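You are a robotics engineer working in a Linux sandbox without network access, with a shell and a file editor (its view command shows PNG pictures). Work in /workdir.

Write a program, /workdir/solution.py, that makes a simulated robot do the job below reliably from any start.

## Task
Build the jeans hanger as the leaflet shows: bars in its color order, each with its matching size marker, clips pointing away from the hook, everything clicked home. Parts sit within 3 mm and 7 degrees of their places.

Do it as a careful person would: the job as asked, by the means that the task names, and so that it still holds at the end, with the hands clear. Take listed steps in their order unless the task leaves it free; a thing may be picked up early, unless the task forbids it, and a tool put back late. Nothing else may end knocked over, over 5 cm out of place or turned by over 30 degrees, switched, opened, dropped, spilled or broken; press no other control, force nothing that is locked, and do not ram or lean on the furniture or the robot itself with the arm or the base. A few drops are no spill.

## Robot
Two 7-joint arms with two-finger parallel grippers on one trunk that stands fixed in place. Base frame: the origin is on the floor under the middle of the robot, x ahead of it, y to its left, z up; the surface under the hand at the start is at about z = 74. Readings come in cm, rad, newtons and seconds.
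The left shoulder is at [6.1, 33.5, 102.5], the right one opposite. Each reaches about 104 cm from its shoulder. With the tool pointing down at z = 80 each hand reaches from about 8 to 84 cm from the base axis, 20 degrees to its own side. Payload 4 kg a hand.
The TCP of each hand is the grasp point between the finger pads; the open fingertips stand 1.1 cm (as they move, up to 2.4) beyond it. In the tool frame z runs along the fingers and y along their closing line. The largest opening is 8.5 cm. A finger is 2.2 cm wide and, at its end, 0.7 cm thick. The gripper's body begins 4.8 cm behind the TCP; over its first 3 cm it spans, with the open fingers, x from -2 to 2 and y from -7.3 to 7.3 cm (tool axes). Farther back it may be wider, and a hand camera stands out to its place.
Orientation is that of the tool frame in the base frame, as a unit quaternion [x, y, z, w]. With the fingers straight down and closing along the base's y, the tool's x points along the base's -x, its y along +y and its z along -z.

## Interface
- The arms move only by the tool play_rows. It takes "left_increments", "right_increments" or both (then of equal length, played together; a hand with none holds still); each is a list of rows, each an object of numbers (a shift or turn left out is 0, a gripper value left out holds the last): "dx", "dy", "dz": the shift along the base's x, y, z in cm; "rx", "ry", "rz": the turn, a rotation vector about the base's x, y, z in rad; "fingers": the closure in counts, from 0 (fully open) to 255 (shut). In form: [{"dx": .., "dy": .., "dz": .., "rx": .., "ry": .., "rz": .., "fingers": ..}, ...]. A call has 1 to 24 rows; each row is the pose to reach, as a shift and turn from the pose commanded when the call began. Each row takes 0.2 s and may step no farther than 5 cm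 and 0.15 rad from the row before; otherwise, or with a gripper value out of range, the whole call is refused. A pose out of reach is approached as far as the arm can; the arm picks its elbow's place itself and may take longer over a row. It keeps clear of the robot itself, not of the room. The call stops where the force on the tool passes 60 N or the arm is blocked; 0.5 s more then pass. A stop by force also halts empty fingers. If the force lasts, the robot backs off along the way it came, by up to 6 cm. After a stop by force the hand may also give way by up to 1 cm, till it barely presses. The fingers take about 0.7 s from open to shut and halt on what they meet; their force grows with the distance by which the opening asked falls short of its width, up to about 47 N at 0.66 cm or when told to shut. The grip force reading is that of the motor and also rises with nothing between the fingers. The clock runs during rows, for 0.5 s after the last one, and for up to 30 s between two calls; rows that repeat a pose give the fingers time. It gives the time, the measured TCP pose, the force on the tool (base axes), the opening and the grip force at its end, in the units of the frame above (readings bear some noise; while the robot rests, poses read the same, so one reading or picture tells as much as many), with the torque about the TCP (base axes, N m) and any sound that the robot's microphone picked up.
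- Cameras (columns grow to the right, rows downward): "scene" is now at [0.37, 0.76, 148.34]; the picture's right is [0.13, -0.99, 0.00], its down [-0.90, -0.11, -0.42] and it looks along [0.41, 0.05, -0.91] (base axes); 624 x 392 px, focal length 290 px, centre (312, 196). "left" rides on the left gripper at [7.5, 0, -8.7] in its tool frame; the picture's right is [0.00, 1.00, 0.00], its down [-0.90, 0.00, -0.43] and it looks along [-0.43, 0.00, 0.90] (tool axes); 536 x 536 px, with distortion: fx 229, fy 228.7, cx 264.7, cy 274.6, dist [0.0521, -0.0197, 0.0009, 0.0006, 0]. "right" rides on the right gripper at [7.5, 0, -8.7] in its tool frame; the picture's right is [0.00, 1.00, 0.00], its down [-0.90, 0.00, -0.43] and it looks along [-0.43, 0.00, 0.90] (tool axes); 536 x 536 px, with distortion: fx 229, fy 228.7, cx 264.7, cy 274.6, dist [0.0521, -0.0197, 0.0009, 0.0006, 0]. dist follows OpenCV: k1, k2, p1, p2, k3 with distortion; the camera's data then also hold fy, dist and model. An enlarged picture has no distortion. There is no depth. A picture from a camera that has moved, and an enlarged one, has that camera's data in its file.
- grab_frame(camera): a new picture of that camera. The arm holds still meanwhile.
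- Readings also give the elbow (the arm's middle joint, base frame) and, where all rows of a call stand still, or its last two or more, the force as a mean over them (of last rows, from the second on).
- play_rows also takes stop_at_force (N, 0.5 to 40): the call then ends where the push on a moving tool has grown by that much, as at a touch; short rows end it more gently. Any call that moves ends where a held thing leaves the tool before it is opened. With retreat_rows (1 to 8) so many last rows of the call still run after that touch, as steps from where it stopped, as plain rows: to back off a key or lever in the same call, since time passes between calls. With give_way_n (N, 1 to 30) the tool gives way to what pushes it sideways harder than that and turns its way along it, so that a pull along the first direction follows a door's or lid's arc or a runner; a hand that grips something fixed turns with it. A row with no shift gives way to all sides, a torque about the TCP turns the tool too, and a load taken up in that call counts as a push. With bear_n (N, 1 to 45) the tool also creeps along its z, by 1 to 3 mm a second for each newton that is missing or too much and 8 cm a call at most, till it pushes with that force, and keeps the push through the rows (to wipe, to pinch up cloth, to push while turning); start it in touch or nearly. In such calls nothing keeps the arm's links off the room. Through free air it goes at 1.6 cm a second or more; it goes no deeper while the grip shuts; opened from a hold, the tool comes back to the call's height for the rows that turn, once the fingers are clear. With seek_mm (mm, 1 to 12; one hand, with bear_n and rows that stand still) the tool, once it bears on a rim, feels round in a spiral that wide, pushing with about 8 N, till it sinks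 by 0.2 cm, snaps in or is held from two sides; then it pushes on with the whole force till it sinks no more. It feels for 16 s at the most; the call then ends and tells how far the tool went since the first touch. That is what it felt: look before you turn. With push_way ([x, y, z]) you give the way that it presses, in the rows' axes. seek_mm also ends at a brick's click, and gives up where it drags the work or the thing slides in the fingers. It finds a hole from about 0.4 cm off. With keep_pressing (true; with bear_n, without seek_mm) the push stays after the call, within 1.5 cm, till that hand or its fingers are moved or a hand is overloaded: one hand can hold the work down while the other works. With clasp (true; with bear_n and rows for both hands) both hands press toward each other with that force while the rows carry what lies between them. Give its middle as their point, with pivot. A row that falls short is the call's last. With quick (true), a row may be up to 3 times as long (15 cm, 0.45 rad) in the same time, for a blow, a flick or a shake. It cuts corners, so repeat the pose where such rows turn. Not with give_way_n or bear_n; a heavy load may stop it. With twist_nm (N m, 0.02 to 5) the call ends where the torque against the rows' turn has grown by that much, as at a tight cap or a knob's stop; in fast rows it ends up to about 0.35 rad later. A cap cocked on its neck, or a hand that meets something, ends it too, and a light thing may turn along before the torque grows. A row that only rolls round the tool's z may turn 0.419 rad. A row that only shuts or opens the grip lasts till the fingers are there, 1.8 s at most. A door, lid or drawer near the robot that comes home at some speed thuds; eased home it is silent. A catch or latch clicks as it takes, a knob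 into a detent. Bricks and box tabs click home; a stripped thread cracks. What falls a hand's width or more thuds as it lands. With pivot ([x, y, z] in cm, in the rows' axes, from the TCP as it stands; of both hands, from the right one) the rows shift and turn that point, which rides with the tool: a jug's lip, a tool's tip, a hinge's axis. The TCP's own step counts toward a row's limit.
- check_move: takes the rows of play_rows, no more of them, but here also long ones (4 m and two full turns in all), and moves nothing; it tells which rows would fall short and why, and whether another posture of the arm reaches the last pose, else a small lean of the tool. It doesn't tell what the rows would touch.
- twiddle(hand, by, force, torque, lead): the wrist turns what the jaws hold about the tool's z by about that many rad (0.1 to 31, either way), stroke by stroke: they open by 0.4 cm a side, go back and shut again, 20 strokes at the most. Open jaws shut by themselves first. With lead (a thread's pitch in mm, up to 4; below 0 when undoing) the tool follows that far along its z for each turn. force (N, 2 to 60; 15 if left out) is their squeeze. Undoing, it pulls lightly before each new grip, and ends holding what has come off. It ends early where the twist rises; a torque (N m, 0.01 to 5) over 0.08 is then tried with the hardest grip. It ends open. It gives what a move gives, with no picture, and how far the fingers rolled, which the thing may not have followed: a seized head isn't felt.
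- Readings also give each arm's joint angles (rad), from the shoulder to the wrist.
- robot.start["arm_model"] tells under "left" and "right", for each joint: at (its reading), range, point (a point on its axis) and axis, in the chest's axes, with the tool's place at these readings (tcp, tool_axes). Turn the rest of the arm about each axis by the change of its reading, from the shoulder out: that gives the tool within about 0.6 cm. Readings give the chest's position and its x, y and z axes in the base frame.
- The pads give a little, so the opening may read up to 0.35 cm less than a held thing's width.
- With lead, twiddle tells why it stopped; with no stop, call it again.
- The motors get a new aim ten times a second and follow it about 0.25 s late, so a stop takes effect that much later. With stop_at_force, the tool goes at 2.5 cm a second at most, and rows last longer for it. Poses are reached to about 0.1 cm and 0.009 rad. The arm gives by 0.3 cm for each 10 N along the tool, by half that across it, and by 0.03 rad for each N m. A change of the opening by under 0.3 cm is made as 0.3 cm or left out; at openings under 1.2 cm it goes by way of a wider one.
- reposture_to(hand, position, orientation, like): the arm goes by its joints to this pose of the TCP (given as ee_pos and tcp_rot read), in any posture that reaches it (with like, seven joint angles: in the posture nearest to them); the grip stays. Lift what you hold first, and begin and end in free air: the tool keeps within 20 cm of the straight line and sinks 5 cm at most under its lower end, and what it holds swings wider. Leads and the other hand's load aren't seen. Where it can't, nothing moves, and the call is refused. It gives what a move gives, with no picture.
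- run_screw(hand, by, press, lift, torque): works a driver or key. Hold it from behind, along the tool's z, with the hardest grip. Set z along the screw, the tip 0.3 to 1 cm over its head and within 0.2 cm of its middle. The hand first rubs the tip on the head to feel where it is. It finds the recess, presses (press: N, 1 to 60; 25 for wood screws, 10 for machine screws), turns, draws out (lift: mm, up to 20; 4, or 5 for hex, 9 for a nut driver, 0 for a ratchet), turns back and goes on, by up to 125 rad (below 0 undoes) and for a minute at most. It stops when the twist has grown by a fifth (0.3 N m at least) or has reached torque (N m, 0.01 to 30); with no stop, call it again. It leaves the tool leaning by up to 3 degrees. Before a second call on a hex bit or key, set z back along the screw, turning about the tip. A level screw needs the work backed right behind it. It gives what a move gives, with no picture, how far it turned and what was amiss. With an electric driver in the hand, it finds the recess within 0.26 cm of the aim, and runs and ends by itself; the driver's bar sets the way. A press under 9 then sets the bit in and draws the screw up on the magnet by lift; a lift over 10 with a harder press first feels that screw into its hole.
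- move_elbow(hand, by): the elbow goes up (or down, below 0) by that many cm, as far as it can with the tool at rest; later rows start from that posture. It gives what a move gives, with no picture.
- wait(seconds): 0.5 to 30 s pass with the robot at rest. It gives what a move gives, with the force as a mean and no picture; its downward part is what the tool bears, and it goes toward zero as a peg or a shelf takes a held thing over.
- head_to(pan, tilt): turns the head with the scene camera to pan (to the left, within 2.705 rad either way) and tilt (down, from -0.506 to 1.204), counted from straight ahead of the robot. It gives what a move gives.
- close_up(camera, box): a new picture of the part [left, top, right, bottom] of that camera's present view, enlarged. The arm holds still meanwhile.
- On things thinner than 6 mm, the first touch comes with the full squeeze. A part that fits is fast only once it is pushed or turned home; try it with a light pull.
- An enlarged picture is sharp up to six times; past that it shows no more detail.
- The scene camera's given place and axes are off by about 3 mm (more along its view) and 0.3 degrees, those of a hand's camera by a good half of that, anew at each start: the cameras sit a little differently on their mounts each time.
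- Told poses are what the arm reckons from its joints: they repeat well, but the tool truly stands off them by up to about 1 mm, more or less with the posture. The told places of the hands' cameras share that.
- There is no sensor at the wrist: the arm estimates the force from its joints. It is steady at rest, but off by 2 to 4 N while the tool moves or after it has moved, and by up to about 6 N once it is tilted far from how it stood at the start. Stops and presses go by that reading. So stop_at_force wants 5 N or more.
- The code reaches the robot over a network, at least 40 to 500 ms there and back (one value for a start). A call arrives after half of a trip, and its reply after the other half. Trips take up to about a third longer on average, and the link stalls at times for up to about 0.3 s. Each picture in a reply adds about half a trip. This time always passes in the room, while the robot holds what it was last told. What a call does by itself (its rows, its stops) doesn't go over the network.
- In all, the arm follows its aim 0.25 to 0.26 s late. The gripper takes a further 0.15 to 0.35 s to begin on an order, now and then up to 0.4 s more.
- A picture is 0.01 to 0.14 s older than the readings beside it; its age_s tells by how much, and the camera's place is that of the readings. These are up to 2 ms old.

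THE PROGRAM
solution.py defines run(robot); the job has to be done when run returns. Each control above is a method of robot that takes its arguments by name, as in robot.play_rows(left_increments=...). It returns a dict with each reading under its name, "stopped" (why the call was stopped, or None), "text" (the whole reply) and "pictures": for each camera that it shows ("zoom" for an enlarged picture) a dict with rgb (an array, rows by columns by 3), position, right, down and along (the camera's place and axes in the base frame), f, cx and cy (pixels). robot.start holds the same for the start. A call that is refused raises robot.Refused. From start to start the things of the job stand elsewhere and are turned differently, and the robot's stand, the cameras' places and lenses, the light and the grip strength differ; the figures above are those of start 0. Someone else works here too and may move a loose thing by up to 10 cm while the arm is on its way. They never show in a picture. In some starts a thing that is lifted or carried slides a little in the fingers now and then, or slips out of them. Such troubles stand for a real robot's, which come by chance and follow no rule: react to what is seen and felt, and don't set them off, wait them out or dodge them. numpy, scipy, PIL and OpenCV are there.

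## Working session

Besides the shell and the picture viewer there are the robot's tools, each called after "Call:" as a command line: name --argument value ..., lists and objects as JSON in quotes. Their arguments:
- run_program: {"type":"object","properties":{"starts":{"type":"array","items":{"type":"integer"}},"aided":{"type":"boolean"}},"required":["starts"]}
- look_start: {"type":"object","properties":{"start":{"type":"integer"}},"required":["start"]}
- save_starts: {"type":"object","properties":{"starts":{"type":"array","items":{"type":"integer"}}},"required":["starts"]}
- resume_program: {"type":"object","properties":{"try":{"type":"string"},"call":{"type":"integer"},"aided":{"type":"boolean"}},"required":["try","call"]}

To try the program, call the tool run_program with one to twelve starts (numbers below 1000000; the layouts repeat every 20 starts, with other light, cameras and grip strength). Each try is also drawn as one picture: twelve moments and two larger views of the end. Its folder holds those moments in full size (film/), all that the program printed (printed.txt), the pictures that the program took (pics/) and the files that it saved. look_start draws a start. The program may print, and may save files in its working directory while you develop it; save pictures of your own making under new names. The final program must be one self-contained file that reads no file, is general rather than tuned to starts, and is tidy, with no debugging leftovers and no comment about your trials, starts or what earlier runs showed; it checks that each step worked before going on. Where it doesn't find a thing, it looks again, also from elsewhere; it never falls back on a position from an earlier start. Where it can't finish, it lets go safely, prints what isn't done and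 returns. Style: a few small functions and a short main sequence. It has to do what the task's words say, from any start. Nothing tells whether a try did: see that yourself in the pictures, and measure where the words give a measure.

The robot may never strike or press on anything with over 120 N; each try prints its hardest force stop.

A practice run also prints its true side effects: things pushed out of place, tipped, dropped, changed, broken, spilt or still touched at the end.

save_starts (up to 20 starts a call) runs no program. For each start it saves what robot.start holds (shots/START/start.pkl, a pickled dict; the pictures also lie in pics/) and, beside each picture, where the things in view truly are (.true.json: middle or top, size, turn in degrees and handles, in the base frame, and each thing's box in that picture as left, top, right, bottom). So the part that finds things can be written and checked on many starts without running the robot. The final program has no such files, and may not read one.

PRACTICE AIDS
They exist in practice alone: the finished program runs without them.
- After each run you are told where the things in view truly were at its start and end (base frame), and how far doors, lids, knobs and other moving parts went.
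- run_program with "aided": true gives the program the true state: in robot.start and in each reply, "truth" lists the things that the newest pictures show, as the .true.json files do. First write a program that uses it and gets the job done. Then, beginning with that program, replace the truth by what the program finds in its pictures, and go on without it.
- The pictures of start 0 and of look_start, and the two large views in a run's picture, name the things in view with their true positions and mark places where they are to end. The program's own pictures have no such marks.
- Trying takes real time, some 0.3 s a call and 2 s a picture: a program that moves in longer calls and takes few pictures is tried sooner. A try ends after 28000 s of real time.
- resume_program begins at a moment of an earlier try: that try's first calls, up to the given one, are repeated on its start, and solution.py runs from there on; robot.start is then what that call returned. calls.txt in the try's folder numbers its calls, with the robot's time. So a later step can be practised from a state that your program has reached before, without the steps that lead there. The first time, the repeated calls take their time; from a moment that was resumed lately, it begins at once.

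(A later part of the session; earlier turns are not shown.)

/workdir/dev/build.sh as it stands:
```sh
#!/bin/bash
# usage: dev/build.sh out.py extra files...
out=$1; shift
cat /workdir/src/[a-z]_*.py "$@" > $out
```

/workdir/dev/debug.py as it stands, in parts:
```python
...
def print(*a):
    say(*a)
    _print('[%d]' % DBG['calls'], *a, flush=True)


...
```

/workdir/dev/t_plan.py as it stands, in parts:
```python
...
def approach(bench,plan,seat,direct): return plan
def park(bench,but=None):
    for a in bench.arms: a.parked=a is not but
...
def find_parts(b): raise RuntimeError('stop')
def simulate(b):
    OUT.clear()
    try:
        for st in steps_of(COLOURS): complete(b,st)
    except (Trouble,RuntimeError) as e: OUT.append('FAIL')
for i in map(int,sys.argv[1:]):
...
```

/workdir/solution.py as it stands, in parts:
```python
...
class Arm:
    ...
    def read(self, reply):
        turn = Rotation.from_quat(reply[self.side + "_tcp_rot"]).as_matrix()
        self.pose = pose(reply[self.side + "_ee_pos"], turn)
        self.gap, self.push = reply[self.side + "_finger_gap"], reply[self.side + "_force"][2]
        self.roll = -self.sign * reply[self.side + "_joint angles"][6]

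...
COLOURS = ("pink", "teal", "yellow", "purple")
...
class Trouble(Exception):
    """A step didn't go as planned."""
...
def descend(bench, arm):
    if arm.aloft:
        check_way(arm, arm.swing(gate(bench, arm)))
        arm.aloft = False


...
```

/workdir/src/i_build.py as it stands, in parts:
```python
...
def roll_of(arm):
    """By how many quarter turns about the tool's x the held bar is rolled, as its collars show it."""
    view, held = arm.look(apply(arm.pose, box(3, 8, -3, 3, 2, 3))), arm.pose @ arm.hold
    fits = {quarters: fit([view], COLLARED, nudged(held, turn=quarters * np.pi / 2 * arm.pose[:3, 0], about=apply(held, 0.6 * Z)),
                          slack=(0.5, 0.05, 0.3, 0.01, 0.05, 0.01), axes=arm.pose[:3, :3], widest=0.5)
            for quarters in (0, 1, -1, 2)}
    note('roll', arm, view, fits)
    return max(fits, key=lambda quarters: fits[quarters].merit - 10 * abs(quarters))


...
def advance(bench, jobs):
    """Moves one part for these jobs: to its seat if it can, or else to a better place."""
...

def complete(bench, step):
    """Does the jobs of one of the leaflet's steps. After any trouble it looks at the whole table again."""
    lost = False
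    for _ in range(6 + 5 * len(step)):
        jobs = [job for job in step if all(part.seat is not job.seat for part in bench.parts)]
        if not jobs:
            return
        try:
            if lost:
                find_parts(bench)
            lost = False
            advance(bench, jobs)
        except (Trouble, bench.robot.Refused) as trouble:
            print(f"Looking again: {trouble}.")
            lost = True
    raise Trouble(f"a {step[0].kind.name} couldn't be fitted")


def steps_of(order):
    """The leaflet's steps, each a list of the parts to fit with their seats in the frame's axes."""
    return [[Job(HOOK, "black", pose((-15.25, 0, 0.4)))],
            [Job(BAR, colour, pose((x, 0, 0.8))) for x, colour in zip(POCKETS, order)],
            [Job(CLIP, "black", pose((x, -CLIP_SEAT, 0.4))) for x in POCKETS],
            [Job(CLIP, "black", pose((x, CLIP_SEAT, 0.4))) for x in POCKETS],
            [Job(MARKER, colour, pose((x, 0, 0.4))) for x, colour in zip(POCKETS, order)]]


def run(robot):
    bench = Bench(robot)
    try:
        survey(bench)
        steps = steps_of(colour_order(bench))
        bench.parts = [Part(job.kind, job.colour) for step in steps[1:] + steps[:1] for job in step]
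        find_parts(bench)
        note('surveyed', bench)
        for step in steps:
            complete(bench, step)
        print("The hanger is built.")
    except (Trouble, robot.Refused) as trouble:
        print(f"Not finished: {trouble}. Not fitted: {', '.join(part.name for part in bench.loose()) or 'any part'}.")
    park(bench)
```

View /workdir/runs/018_start0/film.png

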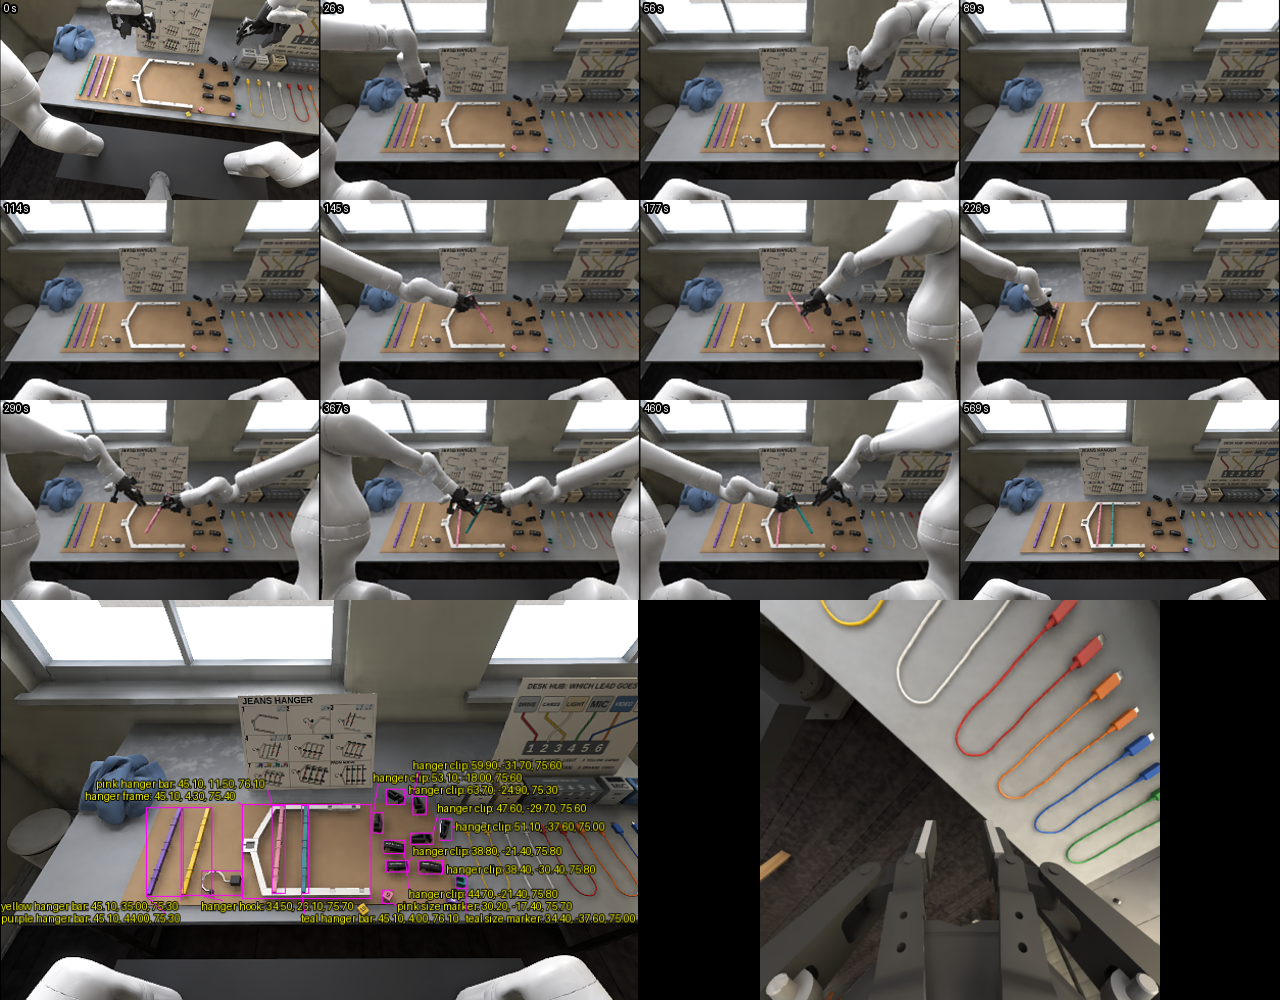

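```bash
cd /workdir; python3 - <<'EOF'
def sub(f,a,b):
    s=open(f).read(); assert s.count(a)==1,(f,a,s.count(a)); open(f,'w').write(s.replace(a,b))
def between(f,a,b,new):
    s=open(f).read(); i=s.index(a); j=s.index(b,i); open(f,'w').write(s[:i]+new+s[j:])
f='src/i_build.py'
sub(f,"merit - 10 * abs(quarters)","merit - 6 * abs(quarters)")
between(f,"def complete(","def steps_of(",'''def fit_one(bench, jobs):
    """Moves parts till one of these jobs is done. After any trouble it looks at the whole table again."""
    lost, troubles = False, 0
    for _ in range(12):
        try:
            if lost:
                find_parts(bench)
            lost = False
            advance(bench, jobs)
        except (Trouble, bench.robot.Refused) as trouble:
            print(f"Looking again: {trouble}.")
            lost, troubles = True, troubles + 1
        if len(open_jobs(bench, jobs)) < len(jobs):
            return
        if troubles > 5:
            break
    raise Trouble(f"a {jobs[0].kind.name} couldn't be fitted")


def open_jobs(bench, jobs):
    return [job for job in jobs if all(part.seat is not job.seat for part in bench.parts)]


''')
sub(f,'''            complete(bench, step)
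''','''            for _ in step:
                fit_one(bench, open_jobs(bench, step))
''')
sub(f,'''or 'any part'}.")
    park(bench)''','''or 'any part'}.")
    with contextlib.suppress(Trouble, robot.Refused):
        park(bench)''')
sub('dev/t_plan.py',"        for st in steps_of(COLOURS): complete(b,st)","        for st in steps_of(COLOURS):\n            for _ in st: fit_one(b,open_jobs(b,st))")
sub('dev/t_plan.py',"def park(","def descend(b,a): pass\ndef park(")
EOF
dev/build.sh solution.py dev/debug.py; cat > dev/sum.sh <<'EOF'
#!/bin/bash
# summary of a batch: dev/sum.sh 019
for r in /workdir/runs/$1_start*; do t=$(basename $r); L=$r/log.txt
echo "$t: seated $(grep -c 'SEATED.*True' $L) staged $(grep -c 'TAKE.* stage' $L) seeks $(grep -c seek_mm $L) pushes $(grep -c 'pushing.*True' $L) handed $(grep -c handed $L) checks $(grep -c check_move $L) reach $(grep -c 'out of reach' $L) maxq1 $(awk '{a=$8<0?-$8:$8; if(a>m)m=a; if($4=="R"&&(n==""||$9<n))n=$9} END{print m, "minq2", n}' $r/joints.txt)"; done
EOF
chmod +x dev/sum.sh
```

```text
(no output)
```

Call:
run_program --starts '[0,3,4,5,10,14,19,6,8,12,13,15]' --aided true

```text
start 0: the program ran to its end; ended at 1172 s after 727 calls; force stops 0; side effects: none; picture: runs/019_start0/film.png
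truly, at the start (base frame, cm): hanger frame middle [45.1, 4.4, 75.4], turned -90.0 degrees; hanger hook middle [34.5, 26.1, 75.7], turned -90.0 degrees; pink hanger bar middle [45.1, 39.5, 75.3], turned -90.0 degrees; teal hanger bar middle [45.1, 48.5, 75.3], turned -90.0 degrees; yellow hanger bar middle [45.1, 35.0, 75.3], turned -90.0 degrees; purple hanger bar middle [45.1, 44.0, 75.3], turned -90.0 degrees; hanger clip middle [38.8, -21.4, 75.8], turned -84.0 degrees; hanger clip middle [44.7, -21.4, 75.8], turned -98.0 degrees; hanger clip middle [53.0, -18.0, 75.6], turned -13.0 degrees; hanger clip middle [63.7, -24.9, 75.3], turned 38.0 degrees; hanger clip middle [38.4, -30.4, 75.8], turned -98.0 degrees; hanger clip middle [47.6, -29.7, 75.6], turned 92.0 degrees; hanger clip middle [51.1, -37.6, 75.0], turned 153.0 degrees; hanger clip middle [59.9, -31.7, 75.6], turned 3.0 degrees; pink size marker middle [30.2, -17.4, 75.7], turned -37.0 degrees; teal size marker middle [34.4, -37.6, 75.0], turned -18.0 degrees
truly, at the end (base frame, cm): hanger frame middle [45.1, 4.1, 75.4], turned -90.0 degrees; hanger hook middle [45.0, 23.4, 76.2], turned -90.0 degrees; pink hanger bar middle [45.1, 11.2, 76.1], turned -90.0 degrees; teal hanger bar middle [45.1, 3.7, 76.1], turned -90.0 degrees; yellow hanger bar middle [45.1, -3.8, 76.1], turned -90.0 degrees; purple hanger bar middle [45.1, -11.3, 76.1], turned -90.0 degrees; hanger clip middle [36.6, 2.0, 76.2], turned -90.0 degrees; hanger clip middle [36.6, -5.5, 76.2], turned -90.0 degrees; hanger clip middle [53.6, 9.5, 76.2], turned -90.0 degrees; hanger clip middle [53.6, 2.0, 76.2], turned -90.0 degrees; hanger clip middle [36.6, 9.5, 76.2], turned -90.0 degrees; hanger clip middle [36.6, -13.0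, 76.2], turned -89.0 degrees; hanger clip middle [53.6, -5.5, 76.2], turned -90.0 degrees; hanger clip middle [53.6, -13.0, 76.2], turned -90.0 degrees; pink size marker middle [45.1, 11.2, 76.1], turned -90.0 degrees; teal size marker middle [45.1, 3.7, 76.1], turned 90.0 degrees
[379] Looking again: the black clip slipped out of the fingers.
[678] Looking again: the purple marker slipped out of the fingers.
[725] The hanger is built.
[727] real 1647 s cpu 96

start 3: the program ran to its end; ended at 1318 s after 690 calls; force stops 0; side effects: none; picture: runs/019_start3/film.png
truly, at the start (base frame, cm): hanger frame middle [40.2, 9.2, 75.4], turned -91.0 degrees; hanger hook middle [29.9, 31.0, 75.7], turned -91.0 degrees; pink hanger bar middle [40.7, 44.3, 75.3], turned -91.0 degrees; teal hanger bar middle [40.8, 53.3, 75.3], turned -91.0 degrees; yellow hanger bar middle [40.6, 39.8, 75.3], turned -91.0 degrees; purple hanger bar middle [40.7, 48.8, 75.3], turned -91.0 degrees; hanger clip middle [32.2, -15.1, 75.6], turned -19.0 degrees; hanger clip middle [39.5, -16.5, 75.8], turned -99.0 degrees; hanger clip middle [45.5, -12.3, 75.6], turned 173.0 degrees; hanger clip middle [54.0, -19.8, 75.6], turned 166.0 degrees; hanger clip middle [28.3, -25.8, 75.6], turned -158.0 degrees; hanger clip middle [22.1, -26.5, 75.3], turned 93.0 degrees; hanger clip middle [46.4, -32.0, 75.5], turned 33.0 degrees; hanger clip middle [53.4, -28.0, 75.6], turned -63.0 degrees; pink size marker middle [26.1, -15.1, 75.7], turned -178.0 degrees; teal size marker middle [41.5, -24.0, 75.7], turned 151.0 degrees
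truly, at the end (base frame, cm): hanger frame middle [40.4, 8.9, 75.4], turned -91.0 degrees; hanger hook middle [40.6, 28.2, 76.2], turned -91.0 degrees; pink hanger bar middle [40.5, 16.0, 76.1], turned -91.0 degrees; teal hanger bar middle [40.4, 8.5, 76.1], turned -91.0 degrees; yellow hanger bar middle [40.3, 1.0, 76.1], turned -91.0 degrees; purple hanger bar middle [40.2, -6.5, 76.1], turned -91.0 degrees; hanger clip middle [48.9, 6.7, 76.2], turned -92.0 degrees; hanger clip middle [32.0, 14.5, 76.2], turned -91.0 degrees; hanger clip middle [31.7, -8.0, 76.2], turned -91.0 degrees; hanger clip middle [31.8, -0.5, 76.2], turned -91.0 degrees; hanger clip middle [48.7, -8.3, 76.2], turned -91.0 degrees; hanger clip middle [31.9, 7.0, 76.2], turned -92.0 degrees; hanger clip middle [49.0, 14.2, 76.2], turned -91.0 degrees; hanger clip middle [48.8, -0.8, 76.2], turned -91.0 degrees; pink size marker middle [40.5, 16.0, 76.1], turned -91.0 degrees; teal size marker middle [40.4, 8.5, 76.1], turned 89.0 degrees
[688] The hanger is built.
[690] real 1667 s cpu 89

start 4: the program ran to its end; ended at 1157 s after 730 calls; force stops 0; side effects: none; picture: runs/019_start4/film.png
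truly, at the start (base frame, cm): hanger frame middle [40.1, -0.6, 75.4], turned -90.0 degrees; hanger hook middle [29.5, 21.1, 75.7], turned -90.0 degrees; pink hanger bar middle [40.1, 34.5, 75.3], turned -90.0 degrees; teal hanger bar middle [44.7, 43.4, 75.3], turned -96.0 degrees; yellow hanger bar middle [34.6, 29.8, 75.3], turned 89.0 degrees; purple hanger bar middle [51.2, 38.6, 75.3], turned -91.0 degrees; hanger clip middle [33.4, -24.9, 75.6], turned -50.0 degrees; hanger clip middle [39.7, -26.4, 75.8], turned -98.0 degrees; hanger clip middle [46.3, -26.4, 75.8], turned -87.0 degrees; hanger clip middle [58.0, -26.0, 75.4], turned -120.0 degrees; hanger clip middle [32.4, -38.7, 75.6], turned -129.0 degrees; hanger clip middle [40.0, -35.4, 75.8], turned -87.0 degrees; hanger clip middle [45.9, -33.6, 75.6], turned -24.0 degrees; hanger clip middle [53.6, -35.7, 75.6], turned 154.0 degrees; pink size marker middle [25.9, -28.1, 75.7], turned 101.0 degrees; teal size marker middle [49.8, -42.0, 75.4], turned -114.0 degrees
truly, at the end (base frame, cm): hanger frame middle [40.1, -1.2, 75.4], turned -90.0 degrees; hanger hook middle [40.0, 18.1, 76.2], turned -90.0 degrees; pink hanger bar middle [40.1, 5.9, 76.1], turned -90.0 degrees; teal hanger bar middle [40.1, -1.6, 76.1], turned -90.0 degrees; yellow hanger bar middle [40.1, -9.1, 76.1], turned 90.0 degrees; purple hanger bar middle [40.0, -16.6, 76.1], turned -90.0 degrees; hanger clip middle [31.5, -18.3, 76.2], turned -90.0 degrees; hanger clip middle [31.6, -3.3, 76.2], turned -90.0 degrees; hanger clip middle [31.6, -10.8, 76.2], turned -90.0 degrees; hanger clip middle [48.6, 4.2, 76.2], turned -90.0 degrees; hanger clip middle [36.5, -34.9, 75.6], turned -120.0 degrees; hanger clip middle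 [31.6, 4.2, 76.2], turned -90.0 degrees; hanger clip middle [46.0, -33.6, 75.6], turned -24.0 degrees; hanger clip middle [48.6, -3.3, 76.2], turned -90.0 degrees; pink size marker middle [26.0, -28.1, 75.7], turned 101.0 degrees; teal size marker middle [49.8, -42.0, 75.4], turned -115.0 degrees
[656] Looking again: no black clip can be taken.
[692] Looking again: no black clip can be taken.
[728] Looking again: no black clip can be taken.
[728] Not finished: a clip couldn't be fitted. Not fitted: black clip, black clip, pink marker, teal marker, yellow marker, purple marker.
[730] real 1502 s cpu 98

start 5: the program ran to its end; ended at 952 s after 648 calls; force stops 0; side effects: none; picture: runs/019_start5/film.png
truly, at the start (base frame, cm): hanger frame middle [45.5, 4.5, 75.4], turned -90.0 degrees; hanger hook middle [35.1, 26.3, 75.7], turned -90.0 degrees; pink hanger bar middle [45.8, 39.6, 75.3], turned -90.0 degrees; teal hanger bar middle [45.9, 48.6, 75.3], turned -90.0 degrees; yellow hanger bar middle [45.8, 35.1, 75.3], turned -90.0 degrees; purple hanger bar middle [45.8, 44.1, 75.3], turned -90.0 degrees; hanger clip middle [38.9, -19.5, 75.6], turned 25.0 degrees; hanger clip middle [47.0, -25.4, 75.6], turned -101.0 degrees; hanger clip middle [46.6, -18.7, 75.6], turned 14.0 degrees; hanger clip middle [58.9, -21.8, 75.6], turned 77.0 degrees; hanger clip middle [38.5, -30.2, 75.8], turned -98.0 degrees; hanger clip middle [45.3, -32.7, 75.6], turned -101.0 degrees; hanger clip middle [63.1, -31.7, 75.4], turned -74.0 degrees; hanger clip middle [57.4, -30.3, 75.8], turned -98.0 degrees; pink size marker middle [26.7, -22.5, 75.1], turned -9.0 degrees; teal size marker middle [27.7, -29.5, 75.4], turned 11.0 degrees
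truly, at the end (base frame, cm): hanger frame middle [45.6, 4.2, 75.4], turned -90.0 degrees; hanger hook middle [45.6, 23.5, 76.2], turned -90.0 degrees; pink hanger bar middle [45.7, 11.4, 76.1], turned -90.0 degrees; teal hanger bar middle [45.6, 3.9, 76.1], turned -90.0 degrees; yellow hanger bar middle [45.6, -3.6, 76.1], turned -90.0 degrees; purple hanger bar middle [45.5, -11.1, 76.1], turned -90.0 degrees; hanger clip middle [54.1, 9.6, 76.2], turned -90.0 degrees; hanger clip middle [47.0, -25.4, 75.6], turned -101.0 degrees; hanger clip middle [37.0, -12.8, 76.2], turned -90.0 degrees; hanger clip middle [37.1, -5.3, 76.2], turned -91.0 degrees; hanger clip middle [37.2, 9.7, 76.2], turned -90.0 degrees; hanger clip middle [54.1, 2.1, 76.2], turned -90.0 degrees; hanger clip middle [54.1, -5.4, 76.2], turned -90.0 degrees; hanger clip middle [37.1, 2.2, 76.2], turned -90.0 degrees; pink size marker middle [26.7, -22.5, 75.1], turned -9.0 degrees; teal size marker middle [27.7, -29.5, 75.4], turned 11.0 degrees
[556] Looking again: no black clip can be taken.
[574] Looking again: no black clip can be taken.
[592] Looking again: no black clip can be taken.
[610] Looking again: no black clip can be taken.
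[628] Looking again: no black clip can be taken.
[646] Looking again: no black clip can be taken.
[646] Not finished: a clip couldn't be fitted. Not fitted: black clip, pink marker, teal marker, yellow marker, purple marker.
[648] real 1403 s cpu 110

start 10: the program ran to its end; ended at 1195 s after 742 calls; force stops 0; side effects: none; picture: runs/019_start10/film.png
truly, at the start (base frame, cm): hanger frame middle [50.1, 9.4, 75.4], turned -90.0 degrees; hanger hook middle [39.4, 31.1, 75.7], turned -90.0 degrees; pink hanger bar middle [50.1, 44.5, 75.3], turned -90.0 degrees; teal hanger bar middle [50.1, 53.5, 75.3], turned -90.0 degrees; yellow hanger bar middle [50.1, 40.0, 75.3], turned -90.0 degrees; purple hanger bar middle [50.1, 49.0, 75.3], turned -90.0 degrees; hanger clip middle [68.7, -13.4, 75.3], turned 54.0 degrees; hanger clip middle [50.4, -18.0, 75.6], turned -10.0 degrees; hanger clip middle [56.3, -16.4, 75.8], turned -87.0 degrees; hanger clip middle [60.7, -15.6, 75.6], turned -78.0 degrees; hanger clip middle [44.3, -25.3, 75.6], turned 88.0 degrees; hanger clip middle [50.0, -25.4, 75.8], turned -87.0 degrees; hanger clip middle [56.4, -25.4, 75.8], turned -84.0 degrees; hanger clip middle [63.3, -30.2, 75.6], turned -47.0 degrees; pink size marker middle [42.5, -18.5, 75.7], turned 69.0 degrees; teal size marker middle [34.1, -28.7, 75.7], turned -42.0 degrees
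truly, at the end (base frame, cm): hanger frame middle [50.1, 9.2, 75.4], turned -90.0 degrees; hanger hook middle [50.0, 28.5, 76.2], turned -90.0 degrees; pink hanger bar middle [50.1, 16.3, 76.1], turned -90.0 degrees; teal hanger bar middle [50.1, 8.8, 76.1], turned -90.0 degrees; yellow hanger bar middle [50.1, 1.3, 76.1], turned -90.0 degrees; purple hanger bar middle [50.1, -6.2, 76.1], turned -90.0 degrees; hanger clip middle [58.6, -7.9, 76.2], turned -90.0 degrees; hanger clip middle [41.6, -7.9, 76.2], turned -90.0 degrees; hanger clip middle [41.6, -0.4, 76.2], turned -90.0 degrees; hanger clip middle [58.6, 14.6, 76.2], turned -90.0 degrees; hanger clip middle [58.6, 7.1, 76.2], turned -90.0 degrees; hanger clip middle [41.6, 7.1, 76.2], turned -90.0 degrees; hanger clip middle [41.6, 14.6, 76.2], turned -90.0 degrees; hanger clip middle [58.6, -0.4, 76.2], turned -90.0 degrees; pink size marker middle [50.1, 16.3, 76.1], turned 90.0 degrees; teal size marker middle [50.1, 8.8, 76.1], turned -90.0 degrees
[304] Looking again: the yellow marker slipped out of the fingers.
[528] Looking again: the black clip slipped out of the fingers.
[575] Looking again: the frame isn't where it was.
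[740] The hanger is built.
[742] real 1551 s cpu 117

start 14: the program ran to its end; ended at 1402 s after 791 calls; force stops 0; side effects: none; picture: runs/019_start14/film.png
truly, at the start (base frame, cm): hanger frame middle [40.1, 4.4, 75.4], turned -90.0 degrees; hanger hook middle [29.5, 26.1, 75.7], turned -90.0 degrees; pink hanger bar middle [37.3, 38.1, 75.3], turned 90.0 degrees; teal hanger bar middle [40.1, 48.5, 75.3], turned -90.0 degrees; yellow hanger bar middle [40.1, 35.0, 75.3], turned -90.0 degrees; purple hanger bar middle [40.1, 44.0, 75.3], turned -90.0 degrees; hanger clip middle [63.6, -20.7, 75.0], turned 43.0 degrees; hanger clip middle [36.9, -18.2, 75.6], turned -99.0 degrees; hanger clip middle [46.4, -24.1, 75.6], turned -147.0 degrees; hanger clip middle [54.4, -20.1, 75.6], turned -111.0 degrees; hanger clip middle [34.2, -28.2, 75.6], turned -146.0 degrees; hanger clip middle [42.2, -29.7, 75.6], turned 11.0 degrees; hanger clip middle [44.5, -35.7, 75.6], turned -1.0 degrees; hanger clip middle [56.2, -29.9, 75.6], turned -130.0 degrees; pink size marker middle [27.2, -16.7, 75.7], turned -76.0 degrees; teal size marker middle [35.8, -36.6, 75.4], turned 135.0 degrees
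truly, at the end (base frame, cm): hanger frame middle [39.9, 4.5, 75.4], turned -91.0 degrees; hanger hook middle [40.0, 23.8, 76.2], turned -91.0 degrees; pink hanger bar middle [40.0, 11.6, 76.1], turned 89.0 degrees; teal hanger bar middle [39.8, 4.1, 76.1], turned -91.0 degrees; yellow hanger bar middle [39.7, -3.4, 76.1], turned -91.0 degrees; purple hanger bar middle [39.6, -10.9, 76.1], turned -91.0 degrees; hanger clip middle [31.2, -5.0, 76.2], turned -91.0 degrees; hanger clip middle [48.2, -5.2, 76.2], turned -91.0 degrees; hanger clip middle [48.4, 9.8, 76.2], turned -91.0 degrees; hanger clip middle [48.3, 2.3, 76.2], turned -91.0 degrees; hanger clip middle [48.1, -12.7, 76.2], turned -91.0 degrees; hanger clip middle [31.1, -12.5, 76.2], turned -91.0 degrees; hanger clip middle [31.3, 2.5, 76.2], turned -91.0 degrees; hanger clip middle [31.5, 10.0, 76.2], turned -90.0 degrees; pink size marker middle [40.0, 11.6, 76.1], turned -91.0 degrees; teal size marker middle [39.8, 4.1, 76.1], turned 89.0 degrees
[155] Looking again: the teal bar slipped out of the fingers.
[789] The hanger is built.
[791] real 1783 s cpu 110

start 19: the program ran to its end; ended at 1141 s after 676 calls; force stops 0; side effects: none; picture: runs/019_start19/film.png
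truly, at the start (base frame, cm): hanger frame middle [40.1, 9.3, 75.4], turned -90.0 degrees; hanger hook middle [29.5, 31.1, 75.7], turned -90.0 degrees; pink hanger bar middle [40.1, 44.5, 75.3], turned -90.0 degrees; teal hanger bar middle [40.1, 53.5, 75.3], turned -90.0 degrees; yellow hanger bar middle [40.1, 40.0, 75.3], turned -90.0 degrees; purple hanger bar middle [40.1, 49.0, 75.3], turned -90.0 degrees; hanger clip middle [32.1, -14.1, 75.6], turned -63.0 degrees; hanger clip middle [39.7, -16.4, 75.8], turned -98.0 degrees; hanger clip middle [44.8, -14.5, 75.6], turned 81.0 degrees; hanger clip middle [27.2, -14.0, 75.6], turned 79.0 degrees; hanger clip middle [34.8, -30.4, 75.6], turned 130.0 degrees; hanger clip middle [40.0, -25.4, 75.8], turned -87.0 degrees; hanger clip middle [45.3, -24.2, 75.6], turned -27.0 degrees; hanger clip middle [52.3, -25.4, 75.8], turned -98.0 degrees; pink size marker middle [32.2, -19.8, 75.7], turned 6.0 degrees; teal size marker middle [27.1, -28.4, 75.7], turned -90.0 degrees
truly, at the end (base frame, cm): hanger frame middle [40.2, 9.4, 75.4], turned -91.0 degrees; hanger hook middle [40.4, 28.7, 76.2], turned -91.0 degrees; pink hanger bar middle [40.3, 16.6, 76.1], turned -91.0 degrees; teal hanger bar middle [40.1, 9.1, 76.1], turned -91.0 degrees; yellow hanger bar middle [40.0, 1.6, 76.1], turned -91.0 degrees; purple hanger bar middle [39.9, -5.9, 76.1], turned -91.0 degrees; hanger clip middle [48.3, -7.8, 76.2], turned -91.0 degrees; hanger clip middle [31.7, 15.0, 76.2], turned -92.0 degrees; hanger clip middle [31.3, -7.5, 76.2], turned -91.0 degrees; hanger clip middle [48.7, 14.7, 76.2], turned -91.0 degrees; hanger clip middle [48.5, -0.3, 76.2], turned -92.0 degrees; hanger clip middle [31.6, 7.5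, 76.2], turned -91.0 degrees; hanger clip middle [48.6, 7.2, 76.2], turned -91.0 degrees; hanger clip middle [31.5, 0.0, 76.2], turned -91.0 degrees; pink size marker middle [40.3, 16.6, 76.1], turned -91.0 degrees; teal size marker middle [40.1, 9.1, 76.1], turned -92.0 degrees
[363] Looking again: the black clip isn't where it was.
[674] The hanger is built.
[676] real 1514 s cpu 98

start 6: the program ran to its end; ended at 1009 s after 668 calls; force stops 0; side effects: none; picture: runs/019_start6/film.png
truly, at the start (base frame, cm): hanger frame middle [50.1, 4.4, 75.4], turned -90.0 degrees; hanger hook middle [39.5, 26.1, 75.7], turned -90.0 degrees; pink hanger bar middle [50.1, 39.5, 75.3], turned -90.0 degrees; teal hanger bar middle [50.1, 48.5, 75.3], turned -90.0 degrees; yellow hanger bar middle [50.1, 35.0, 75.3], turned -90.0 degrees; purple hanger bar middle [50.1, 44.0, 75.3], turned -90.0 degrees; hanger clip middle [33.2, -25.8, 75.5], turned -179.0 degrees; hanger clip middle [49.7, -21.4, 75.8], turned -98.0 degrees; hanger clip middle [56.3, -21.4, 75.8], turned -87.0 degrees; hanger clip middle [65.6, -18.9, 75.6], turned -75.0 degrees; hanger clip middle [43.4, -30.4, 75.8], turned -98.0 degrees; hanger clip middle [50.0, -30.4, 75.8], turned -87.0 degrees; hanger clip middle [60.4, -37.1, 75.4], turned 20.0 degrees; hanger clip middle [62.3, -30.4, 75.8], turned -98.0 degrees; pink size marker middle [39.6, -23.4, 75.7], turned -5.0 degrees; teal size marker middle [35.5, -42.1, 75.1], turned -84.0 degrees
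truly, at the end (base frame, cm): hanger frame middle [50.1, 4.0, 75.4], turned -90.0 degrees; hanger hook middle [50.0, 23.3, 76.2], turned -90.0 degrees; pink hanger bar middle [50.1, 11.2, 76.1], turned -90.0 degrees; teal hanger bar middle [50.1, 3.7, 76.1], turned -90.0 degrees; yellow hanger bar middle [50.1, -3.8, 76.1], turned -90.0 degrees; purple hanger bar middle [50.1, -11.3, 76.1], turned -90.0 degrees; hanger clip middle [58.6, 2.0, 76.2], turned -90.0 degrees; hanger clip middle [41.6, -13.0, 76.2], turned -90.0 degrees; hanger clip middle [41.6, 2.0, 76.2], turned -90.0 degrees; hanger clip middle [58.6, -5.5, 76.2], turned -90.0 degrees; hanger clip middle [41.6, -5.5, 76.2], turned -91.0 degrees; hanger clip middle [41.6, 9.5, 76.2], turned -90.0 degrees; hanger clip middle [58.6, -13.0, 76.2], turned -90.0 degrees; hanger clip middle [58.6, 9.5, 76.2], turned -90.0 degrees; pink size marker middle [50.1, 11.2, 76.1], turned -90.0 degrees; teal size marker middle [50.1, 3.7, 76.1], turned -89.0 degrees
[666] The hanger is built.
[668] real 1369 s cpu 70

start 8: the program ran to its end; ended at 1054 s after 674 calls; force stops 0; side effects: none; picture: runs/019_start8/film.png
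truly, at the start (base frame, cm): hanger frame middle [50.1, 14.3, 75.4], turned -90.0 degrees; hanger hook middle [39.5, 36.1, 75.7], turned -90.0 degrees; pink hanger bar middle [50.1, 49.5, 75.3], turned -90.0 degrees; teal hanger bar middle [50.1, 58.5, 75.3], turned -90.0 degrees; yellow hanger bar middle [50.1, 45.0, 75.3], turned -90.0 degrees; purple hanger bar middle [50.1, 54.0, 75.3], turned -90.0 degrees; hanger clip middle [72.8, -12.6, 75.0], turned 121.0 degrees; hanger clip middle [49.7, -11.4, 75.8], turned -98.0 degrees; hanger clip middle [56.3, -11.4, 75.8], turned -87.0 degrees; hanger clip middle [62.7, -11.4, 75.8], turned -84.0 degrees; hanger clip middle [45.2, -22.4, 75.6], turned -65.0 degrees; hanger clip middle [50.0, -20.4, 75.8], turned -87.0 degrees; hanger clip middle [56.4, -20.4, 75.8], turned -84.0 degrees; hanger clip middle [68.0, -22.1, 75.4], turned -18.0 degrees; pink size marker middle [41.8, -8.5, 75.7], turned -77.0 degrees; teal size marker middle [39.0, -24.3, 75.7], turned -110.0 degrees
truly, at the end (base frame, cm): hanger frame middle [49.9, 13.9, 75.4], turned -91.0 degrees; hanger hook middle [49.9, 33.2, 76.2], turned -91.0 degrees; pink hanger bar middle [50.0, 21.0, 76.1], turned -91.0 degrees; teal hanger bar middle [49.9, 13.5, 76.1], turned -91.0 degrees; yellow hanger bar middle [49.8, 6.0, 76.1], turned -91.0 degrees; purple hanger bar middle [49.8, -1.5, 76.1], turned -91.0 degrees; hanger clip middle [58.3, 4.3, 76.2], turned -91.0 degrees; hanger clip middle [58.4, 19.2, 76.2], turned -91.0 degrees; hanger clip middle [41.4, 19.4, 76.2], turned -91.0 degrees; hanger clip middle [41.2, -3.1, 76.2], turned -91.0 degrees; hanger clip middle [58.4, 11.8, 76.2], turned -91.0 degrees; hanger clip middle [41.3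, 4.4, 76.2], turned -90.0 degrees; hanger clip middle [41.4, 11.9, 76.2], turned -91.0 degrees; hanger clip middle [58.2, -3.2, 76.2], turned -91.0 degrees; pink size marker middle [50.0, 21.0, 76.1], turned -91.0 degrees; teal size marker middle [49.9, 13.5, 76.1], turned -91.0 degrees
[367] Looking again: the fingers missed the black clip.
[672] The hanger is built.
[674] real 1371 s cpu 89

start 12: the program ran to its end; ended at 920 s after 632 calls; force stops 0; side effects: none; picture: runs/019_start12/film.png
truly, at the start (base frame, cm): hanger frame middle [45.1, 9.3, 75.4], turned -90.0 degrees; hanger hook middle [34.5, 31.1, 75.7], turned -90.0 degrees; pink hanger bar middle [45.1, 44.5, 75.3], turned -90.0 degrees; teal hanger bar middle [45.1, 53.5, 75.3], turned -90.0 degrees; yellow hanger bar middle [45.1, 40.0, 75.3], turned -90.0 degrees; purple hanger bar middle [45.1, 49.0, 75.3], turned -90.0 degrees; hanger clip middle [34.3, -22.5, 75.6], turned -37.0 degrees; hanger clip middle [40.6, -16.8, 75.6], turned -11.0 degrees; hanger clip middle [52.9, -17.6, 75.6], turned 107.0 degrees; hanger clip middle [60.9, -14.5, 75.6], turned -51.0 degrees; hanger clip middle [38.5, -30.5, 75.6], turned -154.0 degrees; hanger clip middle [45.0, -25.4, 75.8], turned -87.0 degrees; hanger clip middle [51.9, -27.9, 75.6], turned 77.0 degrees; hanger clip middle [59.3, -25.9, 75.6], turned 179.0 degrees; pink size marker middle [34.8, -16.0, 75.7], turned -110.0 degrees; teal size marker middle [27.3, -23.5, 75.4], turned 5.0 degrees
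truly, at the end (base frame, cm): hanger frame middle [44.8, 9.0, 75.4], turned -90.0 degrees; hanger hook middle [44.8, 28.4, 76.2], turned -90.0 degrees; pink hanger bar middle [44.9, 16.2, 76.1], turned -90.0 degrees; teal hanger bar middle [44.8, 8.7, 76.1], turned -90.0 degrees; yellow hanger bar middle [44.8, 1.2, 76.1], turned -90.0 degrees; purple hanger bar middle [44.8, -6.3, 76.1], turned -90.0 degrees; hanger clip middle [36.3, -8.0, 76.2], turned -90.0 degrees; hanger clip middle [41.6, -20.1, 75.8], turned 30.0 degrees; hanger clip middle [36.3, 7.0, 76.2], turned -90.0 degrees; hanger clip middle [61.0, -14.5, 75.6], turned -51.0 degrees; hanger clip middle [53.4, 14.4, 76.2], turned -90.0 degrees; hanger clip middle [36.4, 14.5, 76.2], turned -90.0 degrees; hanger clip middle [52.0, -27.9, 75.6], turned 77.0 degrees; hanger clip middle [36.3, -0.5, 76.2], turned -90.0 degrees; pink size marker middle [34.9, -16.0, 75.7], turned -110.0 degrees; teal size marker middle [27.3, -23.5, 75.4], turned 4.0 degrees
[630] Not finished: a clip couldn't be fitted. Not fitted: black clip, black clip, black clip, pink marker, teal marker, yellow marker, purple marker.
[632] real 1223 s cpu 79

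start 13: the program ran to its end; ended at 1265 s after 753 calls; force stops 0; side effects: none; picture: runs/019_start13/film.png
truly, at the start (base frame, cm): hanger frame middle [40.1, -0.7, 75.4], turned -90.0 degrees; hanger hook middle [29.5, 21.1, 75.7], turned -90.0 degrees; pink hanger bar middle [40.1, 34.5, 75.3], turned -90.0 degrees; teal hanger bar middle [40.1, 43.5, 75.3], turned -90.0 degrees; yellow hanger bar middle [40.1, 30.0, 75.3], turned -90.0 degrees; purple hanger bar middle [40.1, 39.0, 75.3], turned -90.0 degrees; hanger clip middle [31.9, -27.0, 75.6], turned -49.0 degrees; hanger clip middle [38.3, -25.9, 75.6], turned -61.0 degrees; hanger clip middle [46.6, -22.9, 75.6], turned -96.0 degrees; hanger clip middle [67.2, -32.2, 75.0], turned 149.0 degrees; hanger clip middle [33.4, -35.4, 75.8], turned -98.0 degrees; hanger clip middle [37.2, -33.7, 75.6], turned -95.0 degrees; hanger clip middle [45.7, -37.0, 75.6], turned -39.0 degrees; hanger clip middle [52.3, -35.4, 75.8], turned -98.0 degrees; pink size marker middle [22.9, -28.0, 75.4], turned 135.0 degrees; teal size marker middle [22.9, -38.4, 75.5], turned 56.0 degrees
truly, at the end (base frame, cm): hanger frame middle [40.0, -1.0, 75.4], turned -90.0 degrees; hanger hook middle [39.9, 18.3, 76.2], turned -90.0 degrees; pink hanger bar middle [40.0, 6.1, 76.1], turned -90.0 degrees; teal hanger bar middle [40.0, -1.4, 76.1], turned -90.0 degrees; yellow hanger bar middle [40.0, -8.9, 76.1], turned -90.0 degrees; purple hanger bar middle [39.9, -16.4, 76.1], turned -90.0 degrees; hanger clip middle [48.5, 4.4, 76.2], turned -91.0 degrees; hanger clip middle [31.4, -18.0, 76.2], turned -90.0 degrees; hanger clip middle [46.7, -22.9, 75.6], turned -96.0 degrees;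 hanger clip middle [48.5, -3.1, 76.2], turned -90.0 degrees; hanger clip middle [31.5, -3.0, 76.2], turned -90.0 degrees; hanger clip middle [36.7, -35.0, 75.6], turned -120.0 degrees; hanger clip middle [31.4, -10.5, 76.2], turned -90.0 degrees; hanger clip middle [31.5, 4.5, 76.2], turned -91.0 degrees; pink size marker middle [23.0, -28.0, 75.4], turned 135.0 degrees; teal size marker middle [22.9, -38.5, 75.5], turned 56.0 degrees
[631] Looking again: no black clip can be taken.
[655] Looking again: no black clip can be taken.
[679] Looking again: no black clip can be taken.
[703] Looking again: no black clip can be taken.
[727] Looking again: no black clip can be taken.
[751] Looking again: no black clip can be taken.
[751] Not finished: a clip couldn't be fitted. Not fitted: black clip, black clip, pink marker, teal marker, yellow marker, purple marker.
[753] real 1606 s cpu 124

start 15: the program ran to its end; ended at 1008 s after 614 calls; force stops 0; side effects: none; picture: runs/019_start15/film.png
truly, at the start (base frame, cm): hanger frame middle [50.1, -0.6, 75.4], turned -90.0 degrees; hanger hook middle [39.5, 21.1, 75.7], turned -90.0 degrees; pink hanger bar middle [54.5, 33.9, 75.3], turned -92.0 degrees; teal hanger bar middle [50.1, 43.5, 75.3], turned -90.0 degrees; yellow hanger bar middle [50.1, 30.0, 75.3], turned -90.0 degrees; purple hanger bar middle [50.1, 39.0, 75.3], turned -90.0 degrees; hanger clip middle [43.8, -26.4, 75.8], turned -84.0 degrees; hanger clip middle [49.7, -26.4, 75.8], turned -98.0 degrees; hanger clip middle [56.3, -26.4, 75.8], turned -87.0 degrees; hanger clip middle [74.8, -26.9, 75.0], turned -171.0 degrees; hanger clip middle [60.6, -41.5, 75.5], turned 179.0 degrees; hanger clip middle [50.0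, -35.4, 75.8], turned -87.0 degrees; hanger clip middle [45.8, -38.9, 75.6], turned 82.0 degrees; hanger clip middle [62.8, -34.2, 75.6], turned 149.0 degrees; pink size marker middle [37.1, -28.8, 75.7], turned -90.0 degrees; teal size marker middle [54.1, -42.7, 75.0], turned 0.0 degrees
truly, at the end (base frame, cm): hanger frame middle [50.2, -1.1, 75.4], turned -90.0 degrees; hanger hook middle [49.9, 18.2, 76.2], turned -90.0 degrees; pink hanger bar middle [50.1, 6.0, 76.1], turned -90.0 degrees; teal hanger bar middle [50.2, -1.5, 76.1], turned -90.0 degrees; yellow hanger bar middle [50.3, -9.0, 76.1], turned -90.0 degrees; purple hanger bar middle [50.3, -16.5, 76.1], turned -90.0 degrees; hanger clip middle [41.6, 4.2, 76.2], turned -90.0 degrees; hanger clip middle [41.8, -18.3, 76.2], turned -90.0 degrees; hanger clip middle [41.7, -3.3, 76.2], turned -89.0 degrees; hanger clip middle [60.0, -30.2, 75.6], turned -60.0 degrees; hanger clip middle [58.8, -10.6, 76.2], turned -89.0 degrees; hanger clip middle [41.8, -10.8, 76.2], turned -90.0 degrees; hanger clip middle [58.7, 4.4, 76.2], turned -89.0 degrees; hanger clip middle [58.7, -3.1, 76.2], turned -90.0 degrees; pink size marker middle [37.2, -28.8, 75.7], turned -90.0 degrees; teal size marker middle [54.1, -42.7, 75.0], turned 0.0 degrees
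[477] Looking again: no black clip can be taken.
[505] Looking again: no black clip can be taken.
[533] Looking again: no black clip can be taken.
[561] Looking again: no black clip can be taken.
[589] Looking again: no black clip can be taken.
[611] Not finished: a clip couldn't be fitted. Not fitted: black clip, pink marker, teal marker, yellow marker, purple marker.
[614] real 1410 s cpu 102
```

```bash
cd /workdir; dev/sum.sh 019; for s in 4 5 12 13 15; do echo == $s; grep -E "check_move|TAKE" runs/019_start$s/log.txt | tail -n 60 | cut -c1-230 | awk '{k=$0; sub(/^\[[^]]*\]/,"",k); k=substr(k,1,75); if(!(k in seen)){seen[k]=1; print}}' | tail -6; done
```

```text
019_start0: seated 17 staged 9 seeks 4 pushes 3 handed 0 checks 12 reach 0 maxq1 1.6 minq2 0.32
019_start10: seated 17 staged 11 seeks 3 pushes 2 handed 0 checks 3 reach 0 maxq1 1.53 minq2 0.32
019_start12: seated 10 staged 16 seeks 1 pushes 2 handed 0 checks 48 reach 0 maxq1 1.65 minq2 0.34
019_start13: seated 11 staged 9 seeks 0 pushes 2 handed 0 checks 133 reach 0 maxq1 1.38 minq2 0.33
019_start14: seated 17 staged 11 seeks 2 pushes 1 handed 4 checks 14 reach 0 maxq1 1.51 minq2 0.33
019_start15: seated 12 staged 4 seeks 0 pushes 2 handed 0 checks 69 reach 0 maxq1 1.28 minq2 0.33
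019_start19: seated 17 staged 7 seeks 3 pushes 2 handed 0 checks 3 reach 0 maxq1 1.27 minq2 0.33
019_start3: seated 17 staged 10 seeks 2 pushes 2 handed 0 checks 6 reach 0 maxq1 1.6 minq2 0.34
019_start4: seated 11 staged 8 seeks 1 pushes 3 handed 0 checks 130 reach 0 maxq1 1.29 minq2 0.3
019_start5: seated 12 staged 7 seeks 1 pushes 3 handed 0 checks 53 reach 0 maxq1 1.51 minq2 0.33
019_start6: seated 17 staged 6 seeks 6 pushes 3 handed 2 checks 5 reach 0 maxq1 1.32 minq2 0.32
019_start8: seated 17 staged 8 seeks 6 pushes 2 handed 0 checks 8 reach 0 maxq1 1.43 minq2 0.33
== 4
[611 988s]   check_move: left hand would fall short: row 6, 7, 8, 9, 13, 14, 15 (row 6: joint 7 at its end (1 is at the shoulder); short by 0.6 cm and 0.349 rad; another posture of the arm reache
[614 988s]   check_move: left hand would fall short: row 6, 7, 8, 9, 13 (row 6: joint 7 at its end (1 is at the shoulder); short by 0.3 cm and 0.209 rad; another posture of the arm reaches the la
[615 988s]   check_move: left hand would fall short: row 6, 7, 8, 9, 10 (row 6: joint 7 at its end (1 is at the shoulder); short by 0.3 cm and 0.209 rad; another posture of the arm reaches the la
[622 1008s] TAKE yellow marker right stage cost 0.0 w 2.3 o 3.5 0 0 [ 31.7  -30.01  78.06] [ 31.67 -30.    78.11]
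[636 1028s]   check_move: right hand would fall short: row 9, 10, 11 (row 9: joint 6, 7 at its end (1 is at the shoulder); short by 0.1 cm and 0.122 rad; another posture of the arm reaches the las
[655 1049s]   check_move: left hand would fall short: row 6, 7, 8, 9 (row 6: joint 7 at its end (1 is at the shoulder); short by 0.3 cm and 0.192 rad; another posture of the arm reaches the last p
== 5
[512 762s] TAKE black clip right stage cost 1.3 w 5.8 o 7.0 -24 58 [ 55.03 -27.31  77.28] [ 53.72 -27.6   77.3 ]
[527 787s] TAKE black clip right seat cost 0.2 w 5.8 o 7.0 0 0 [ 54.76 -28.2   77.22] [54.   -5.31 77.62]
[571 853s]   check_move: left hand would fall short: row 5, 6, 7, 8, 10 (row 5: joint 7 at its end (1 is at the shoulder); short by 0.5 cm and 0.279 rad; another posture of the arm reaches the la
[589 876s]   check_move: left hand would fall short: row 5, 6, 7, 8, 10, 11, 12, 13, 14 (row 5: joint 7 at its end (1 is at the shoulder); short by 0.5 cm and 0.279 rad; another posture of the ar
[607 898s]   check_move: left hand would fall short: row 5, 6, 7, 8, 12, 13, 14 (row 5: joint 7 at its end (1 is at the shoulder); short by 0.5 cm and 0.279 rad; another posture of the arm reache
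[625 921s]   check_move: left hand would fall short: row 5, 6, 7, 8, 10, 12, 13, 14 (row 5: joint 7 at its end (1 is at the shoulder); short by 0.5 cm and 0.279 rad; another posture of the arm re
== 12
[530 798s] TAKE black clip right stage cost 0.0 w 2.0 o 3.2 0 0 [ 42.35 -19.63  77.8 ] [ 42.36 -19.6   77.81]
[548 817s] TAKE black clip right stage cost 0.0 w 2.0 o 3.2 0 0 [ 42.41 -19.62  77.75] [ 42.36 -19.6   77.81]
[566 836s] TAKE black clip right stage cost 0.0 w 2.0 o 3.2 0 0 [ 42.42 -19.59  77.77] [ 42.36 -19.6   77.81]
[584 855s] TAKE black clip right stage cost 0.0 w 2.0 o 3.2 0 0 [ 42.37 -19.62  77.77] [ 42.36 -19.6   77.81]
[602 874s] TAKE black clip right stage cost 0.0 w 2.0 o 3.2 0 0 [ 42.34 -19.64  77.77] [ 42.36 -19.6   77.81]
[620 892s] TAKE black clip right stage cost 0.0 w 2.0 o 3.2 0 0 [ 42.45 -19.6   77.79] [ 42.36 -19.6   77.81]
== 13
[645 1144s]   check_move: left hand would fall short: row 6, 7, 8, 9, 10 (row 6: joint 7 at its end (1 is at the shoulder); short by 0.6 cm and 0.349 rad; another posture of the arm reaches the la
[647 1144s]   check_move: left hand would fall short: row 6, 7, 8, 9, 12, 13, 14 (row 6: joint 7 at its end (1 is at the shoulder); short by 0.6 cm and 0.349 rad; another posture of the arm reache
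[649 1144s]   check_move: left hand would fall short: row 6, 7, 8, 9, 13 (row 6: joint 7 at its end (1 is at the shoulder); short by 0.4 cm and 0.209 rad; another posture of the arm reaches the la
[650 1144s]   check_move: left hand would fall short: row 5, 6, 7, 8 (row 5: joint 7 at its end (1 is at the shoulder); short by 0.6 cm and 0.367 rad; another posture of the arm reaches the last p
[673 1171s]   check_move: left hand would fall short: row 6, 7, 8, 9, 10, 11, 12, 13, 14 (row 6: joint 7 at its end (1 is at the shoulder); short by 0.3 cm and 0.209 rad; another posture of the ar
[717 1227s]   check_move: left hand would fall short: row 6, 7, 8, 9, 10, 12, 13, 14 (row 6: joint 7 at its end (1 is at the shoulder); short by 0.6 cm and 0.349 rad; another posture of the arm re
== 15
[472 778s]   check_move: right hand would fall short: row 9, 10, 11 (row 9: joint 7 at its end (1 is at the shoulder); short by 0.2 cm and 0.75 rad; another posture of the arm reaches the last po
[476 778s]   check_move: right hand would fall short: row 5, 6, 7, 8, 9, 10 (row 5: joint 7 at its end (1 is at the shoulder); short by 0.1 cm and 1.763 rad; another posture of the arm reaches th
```

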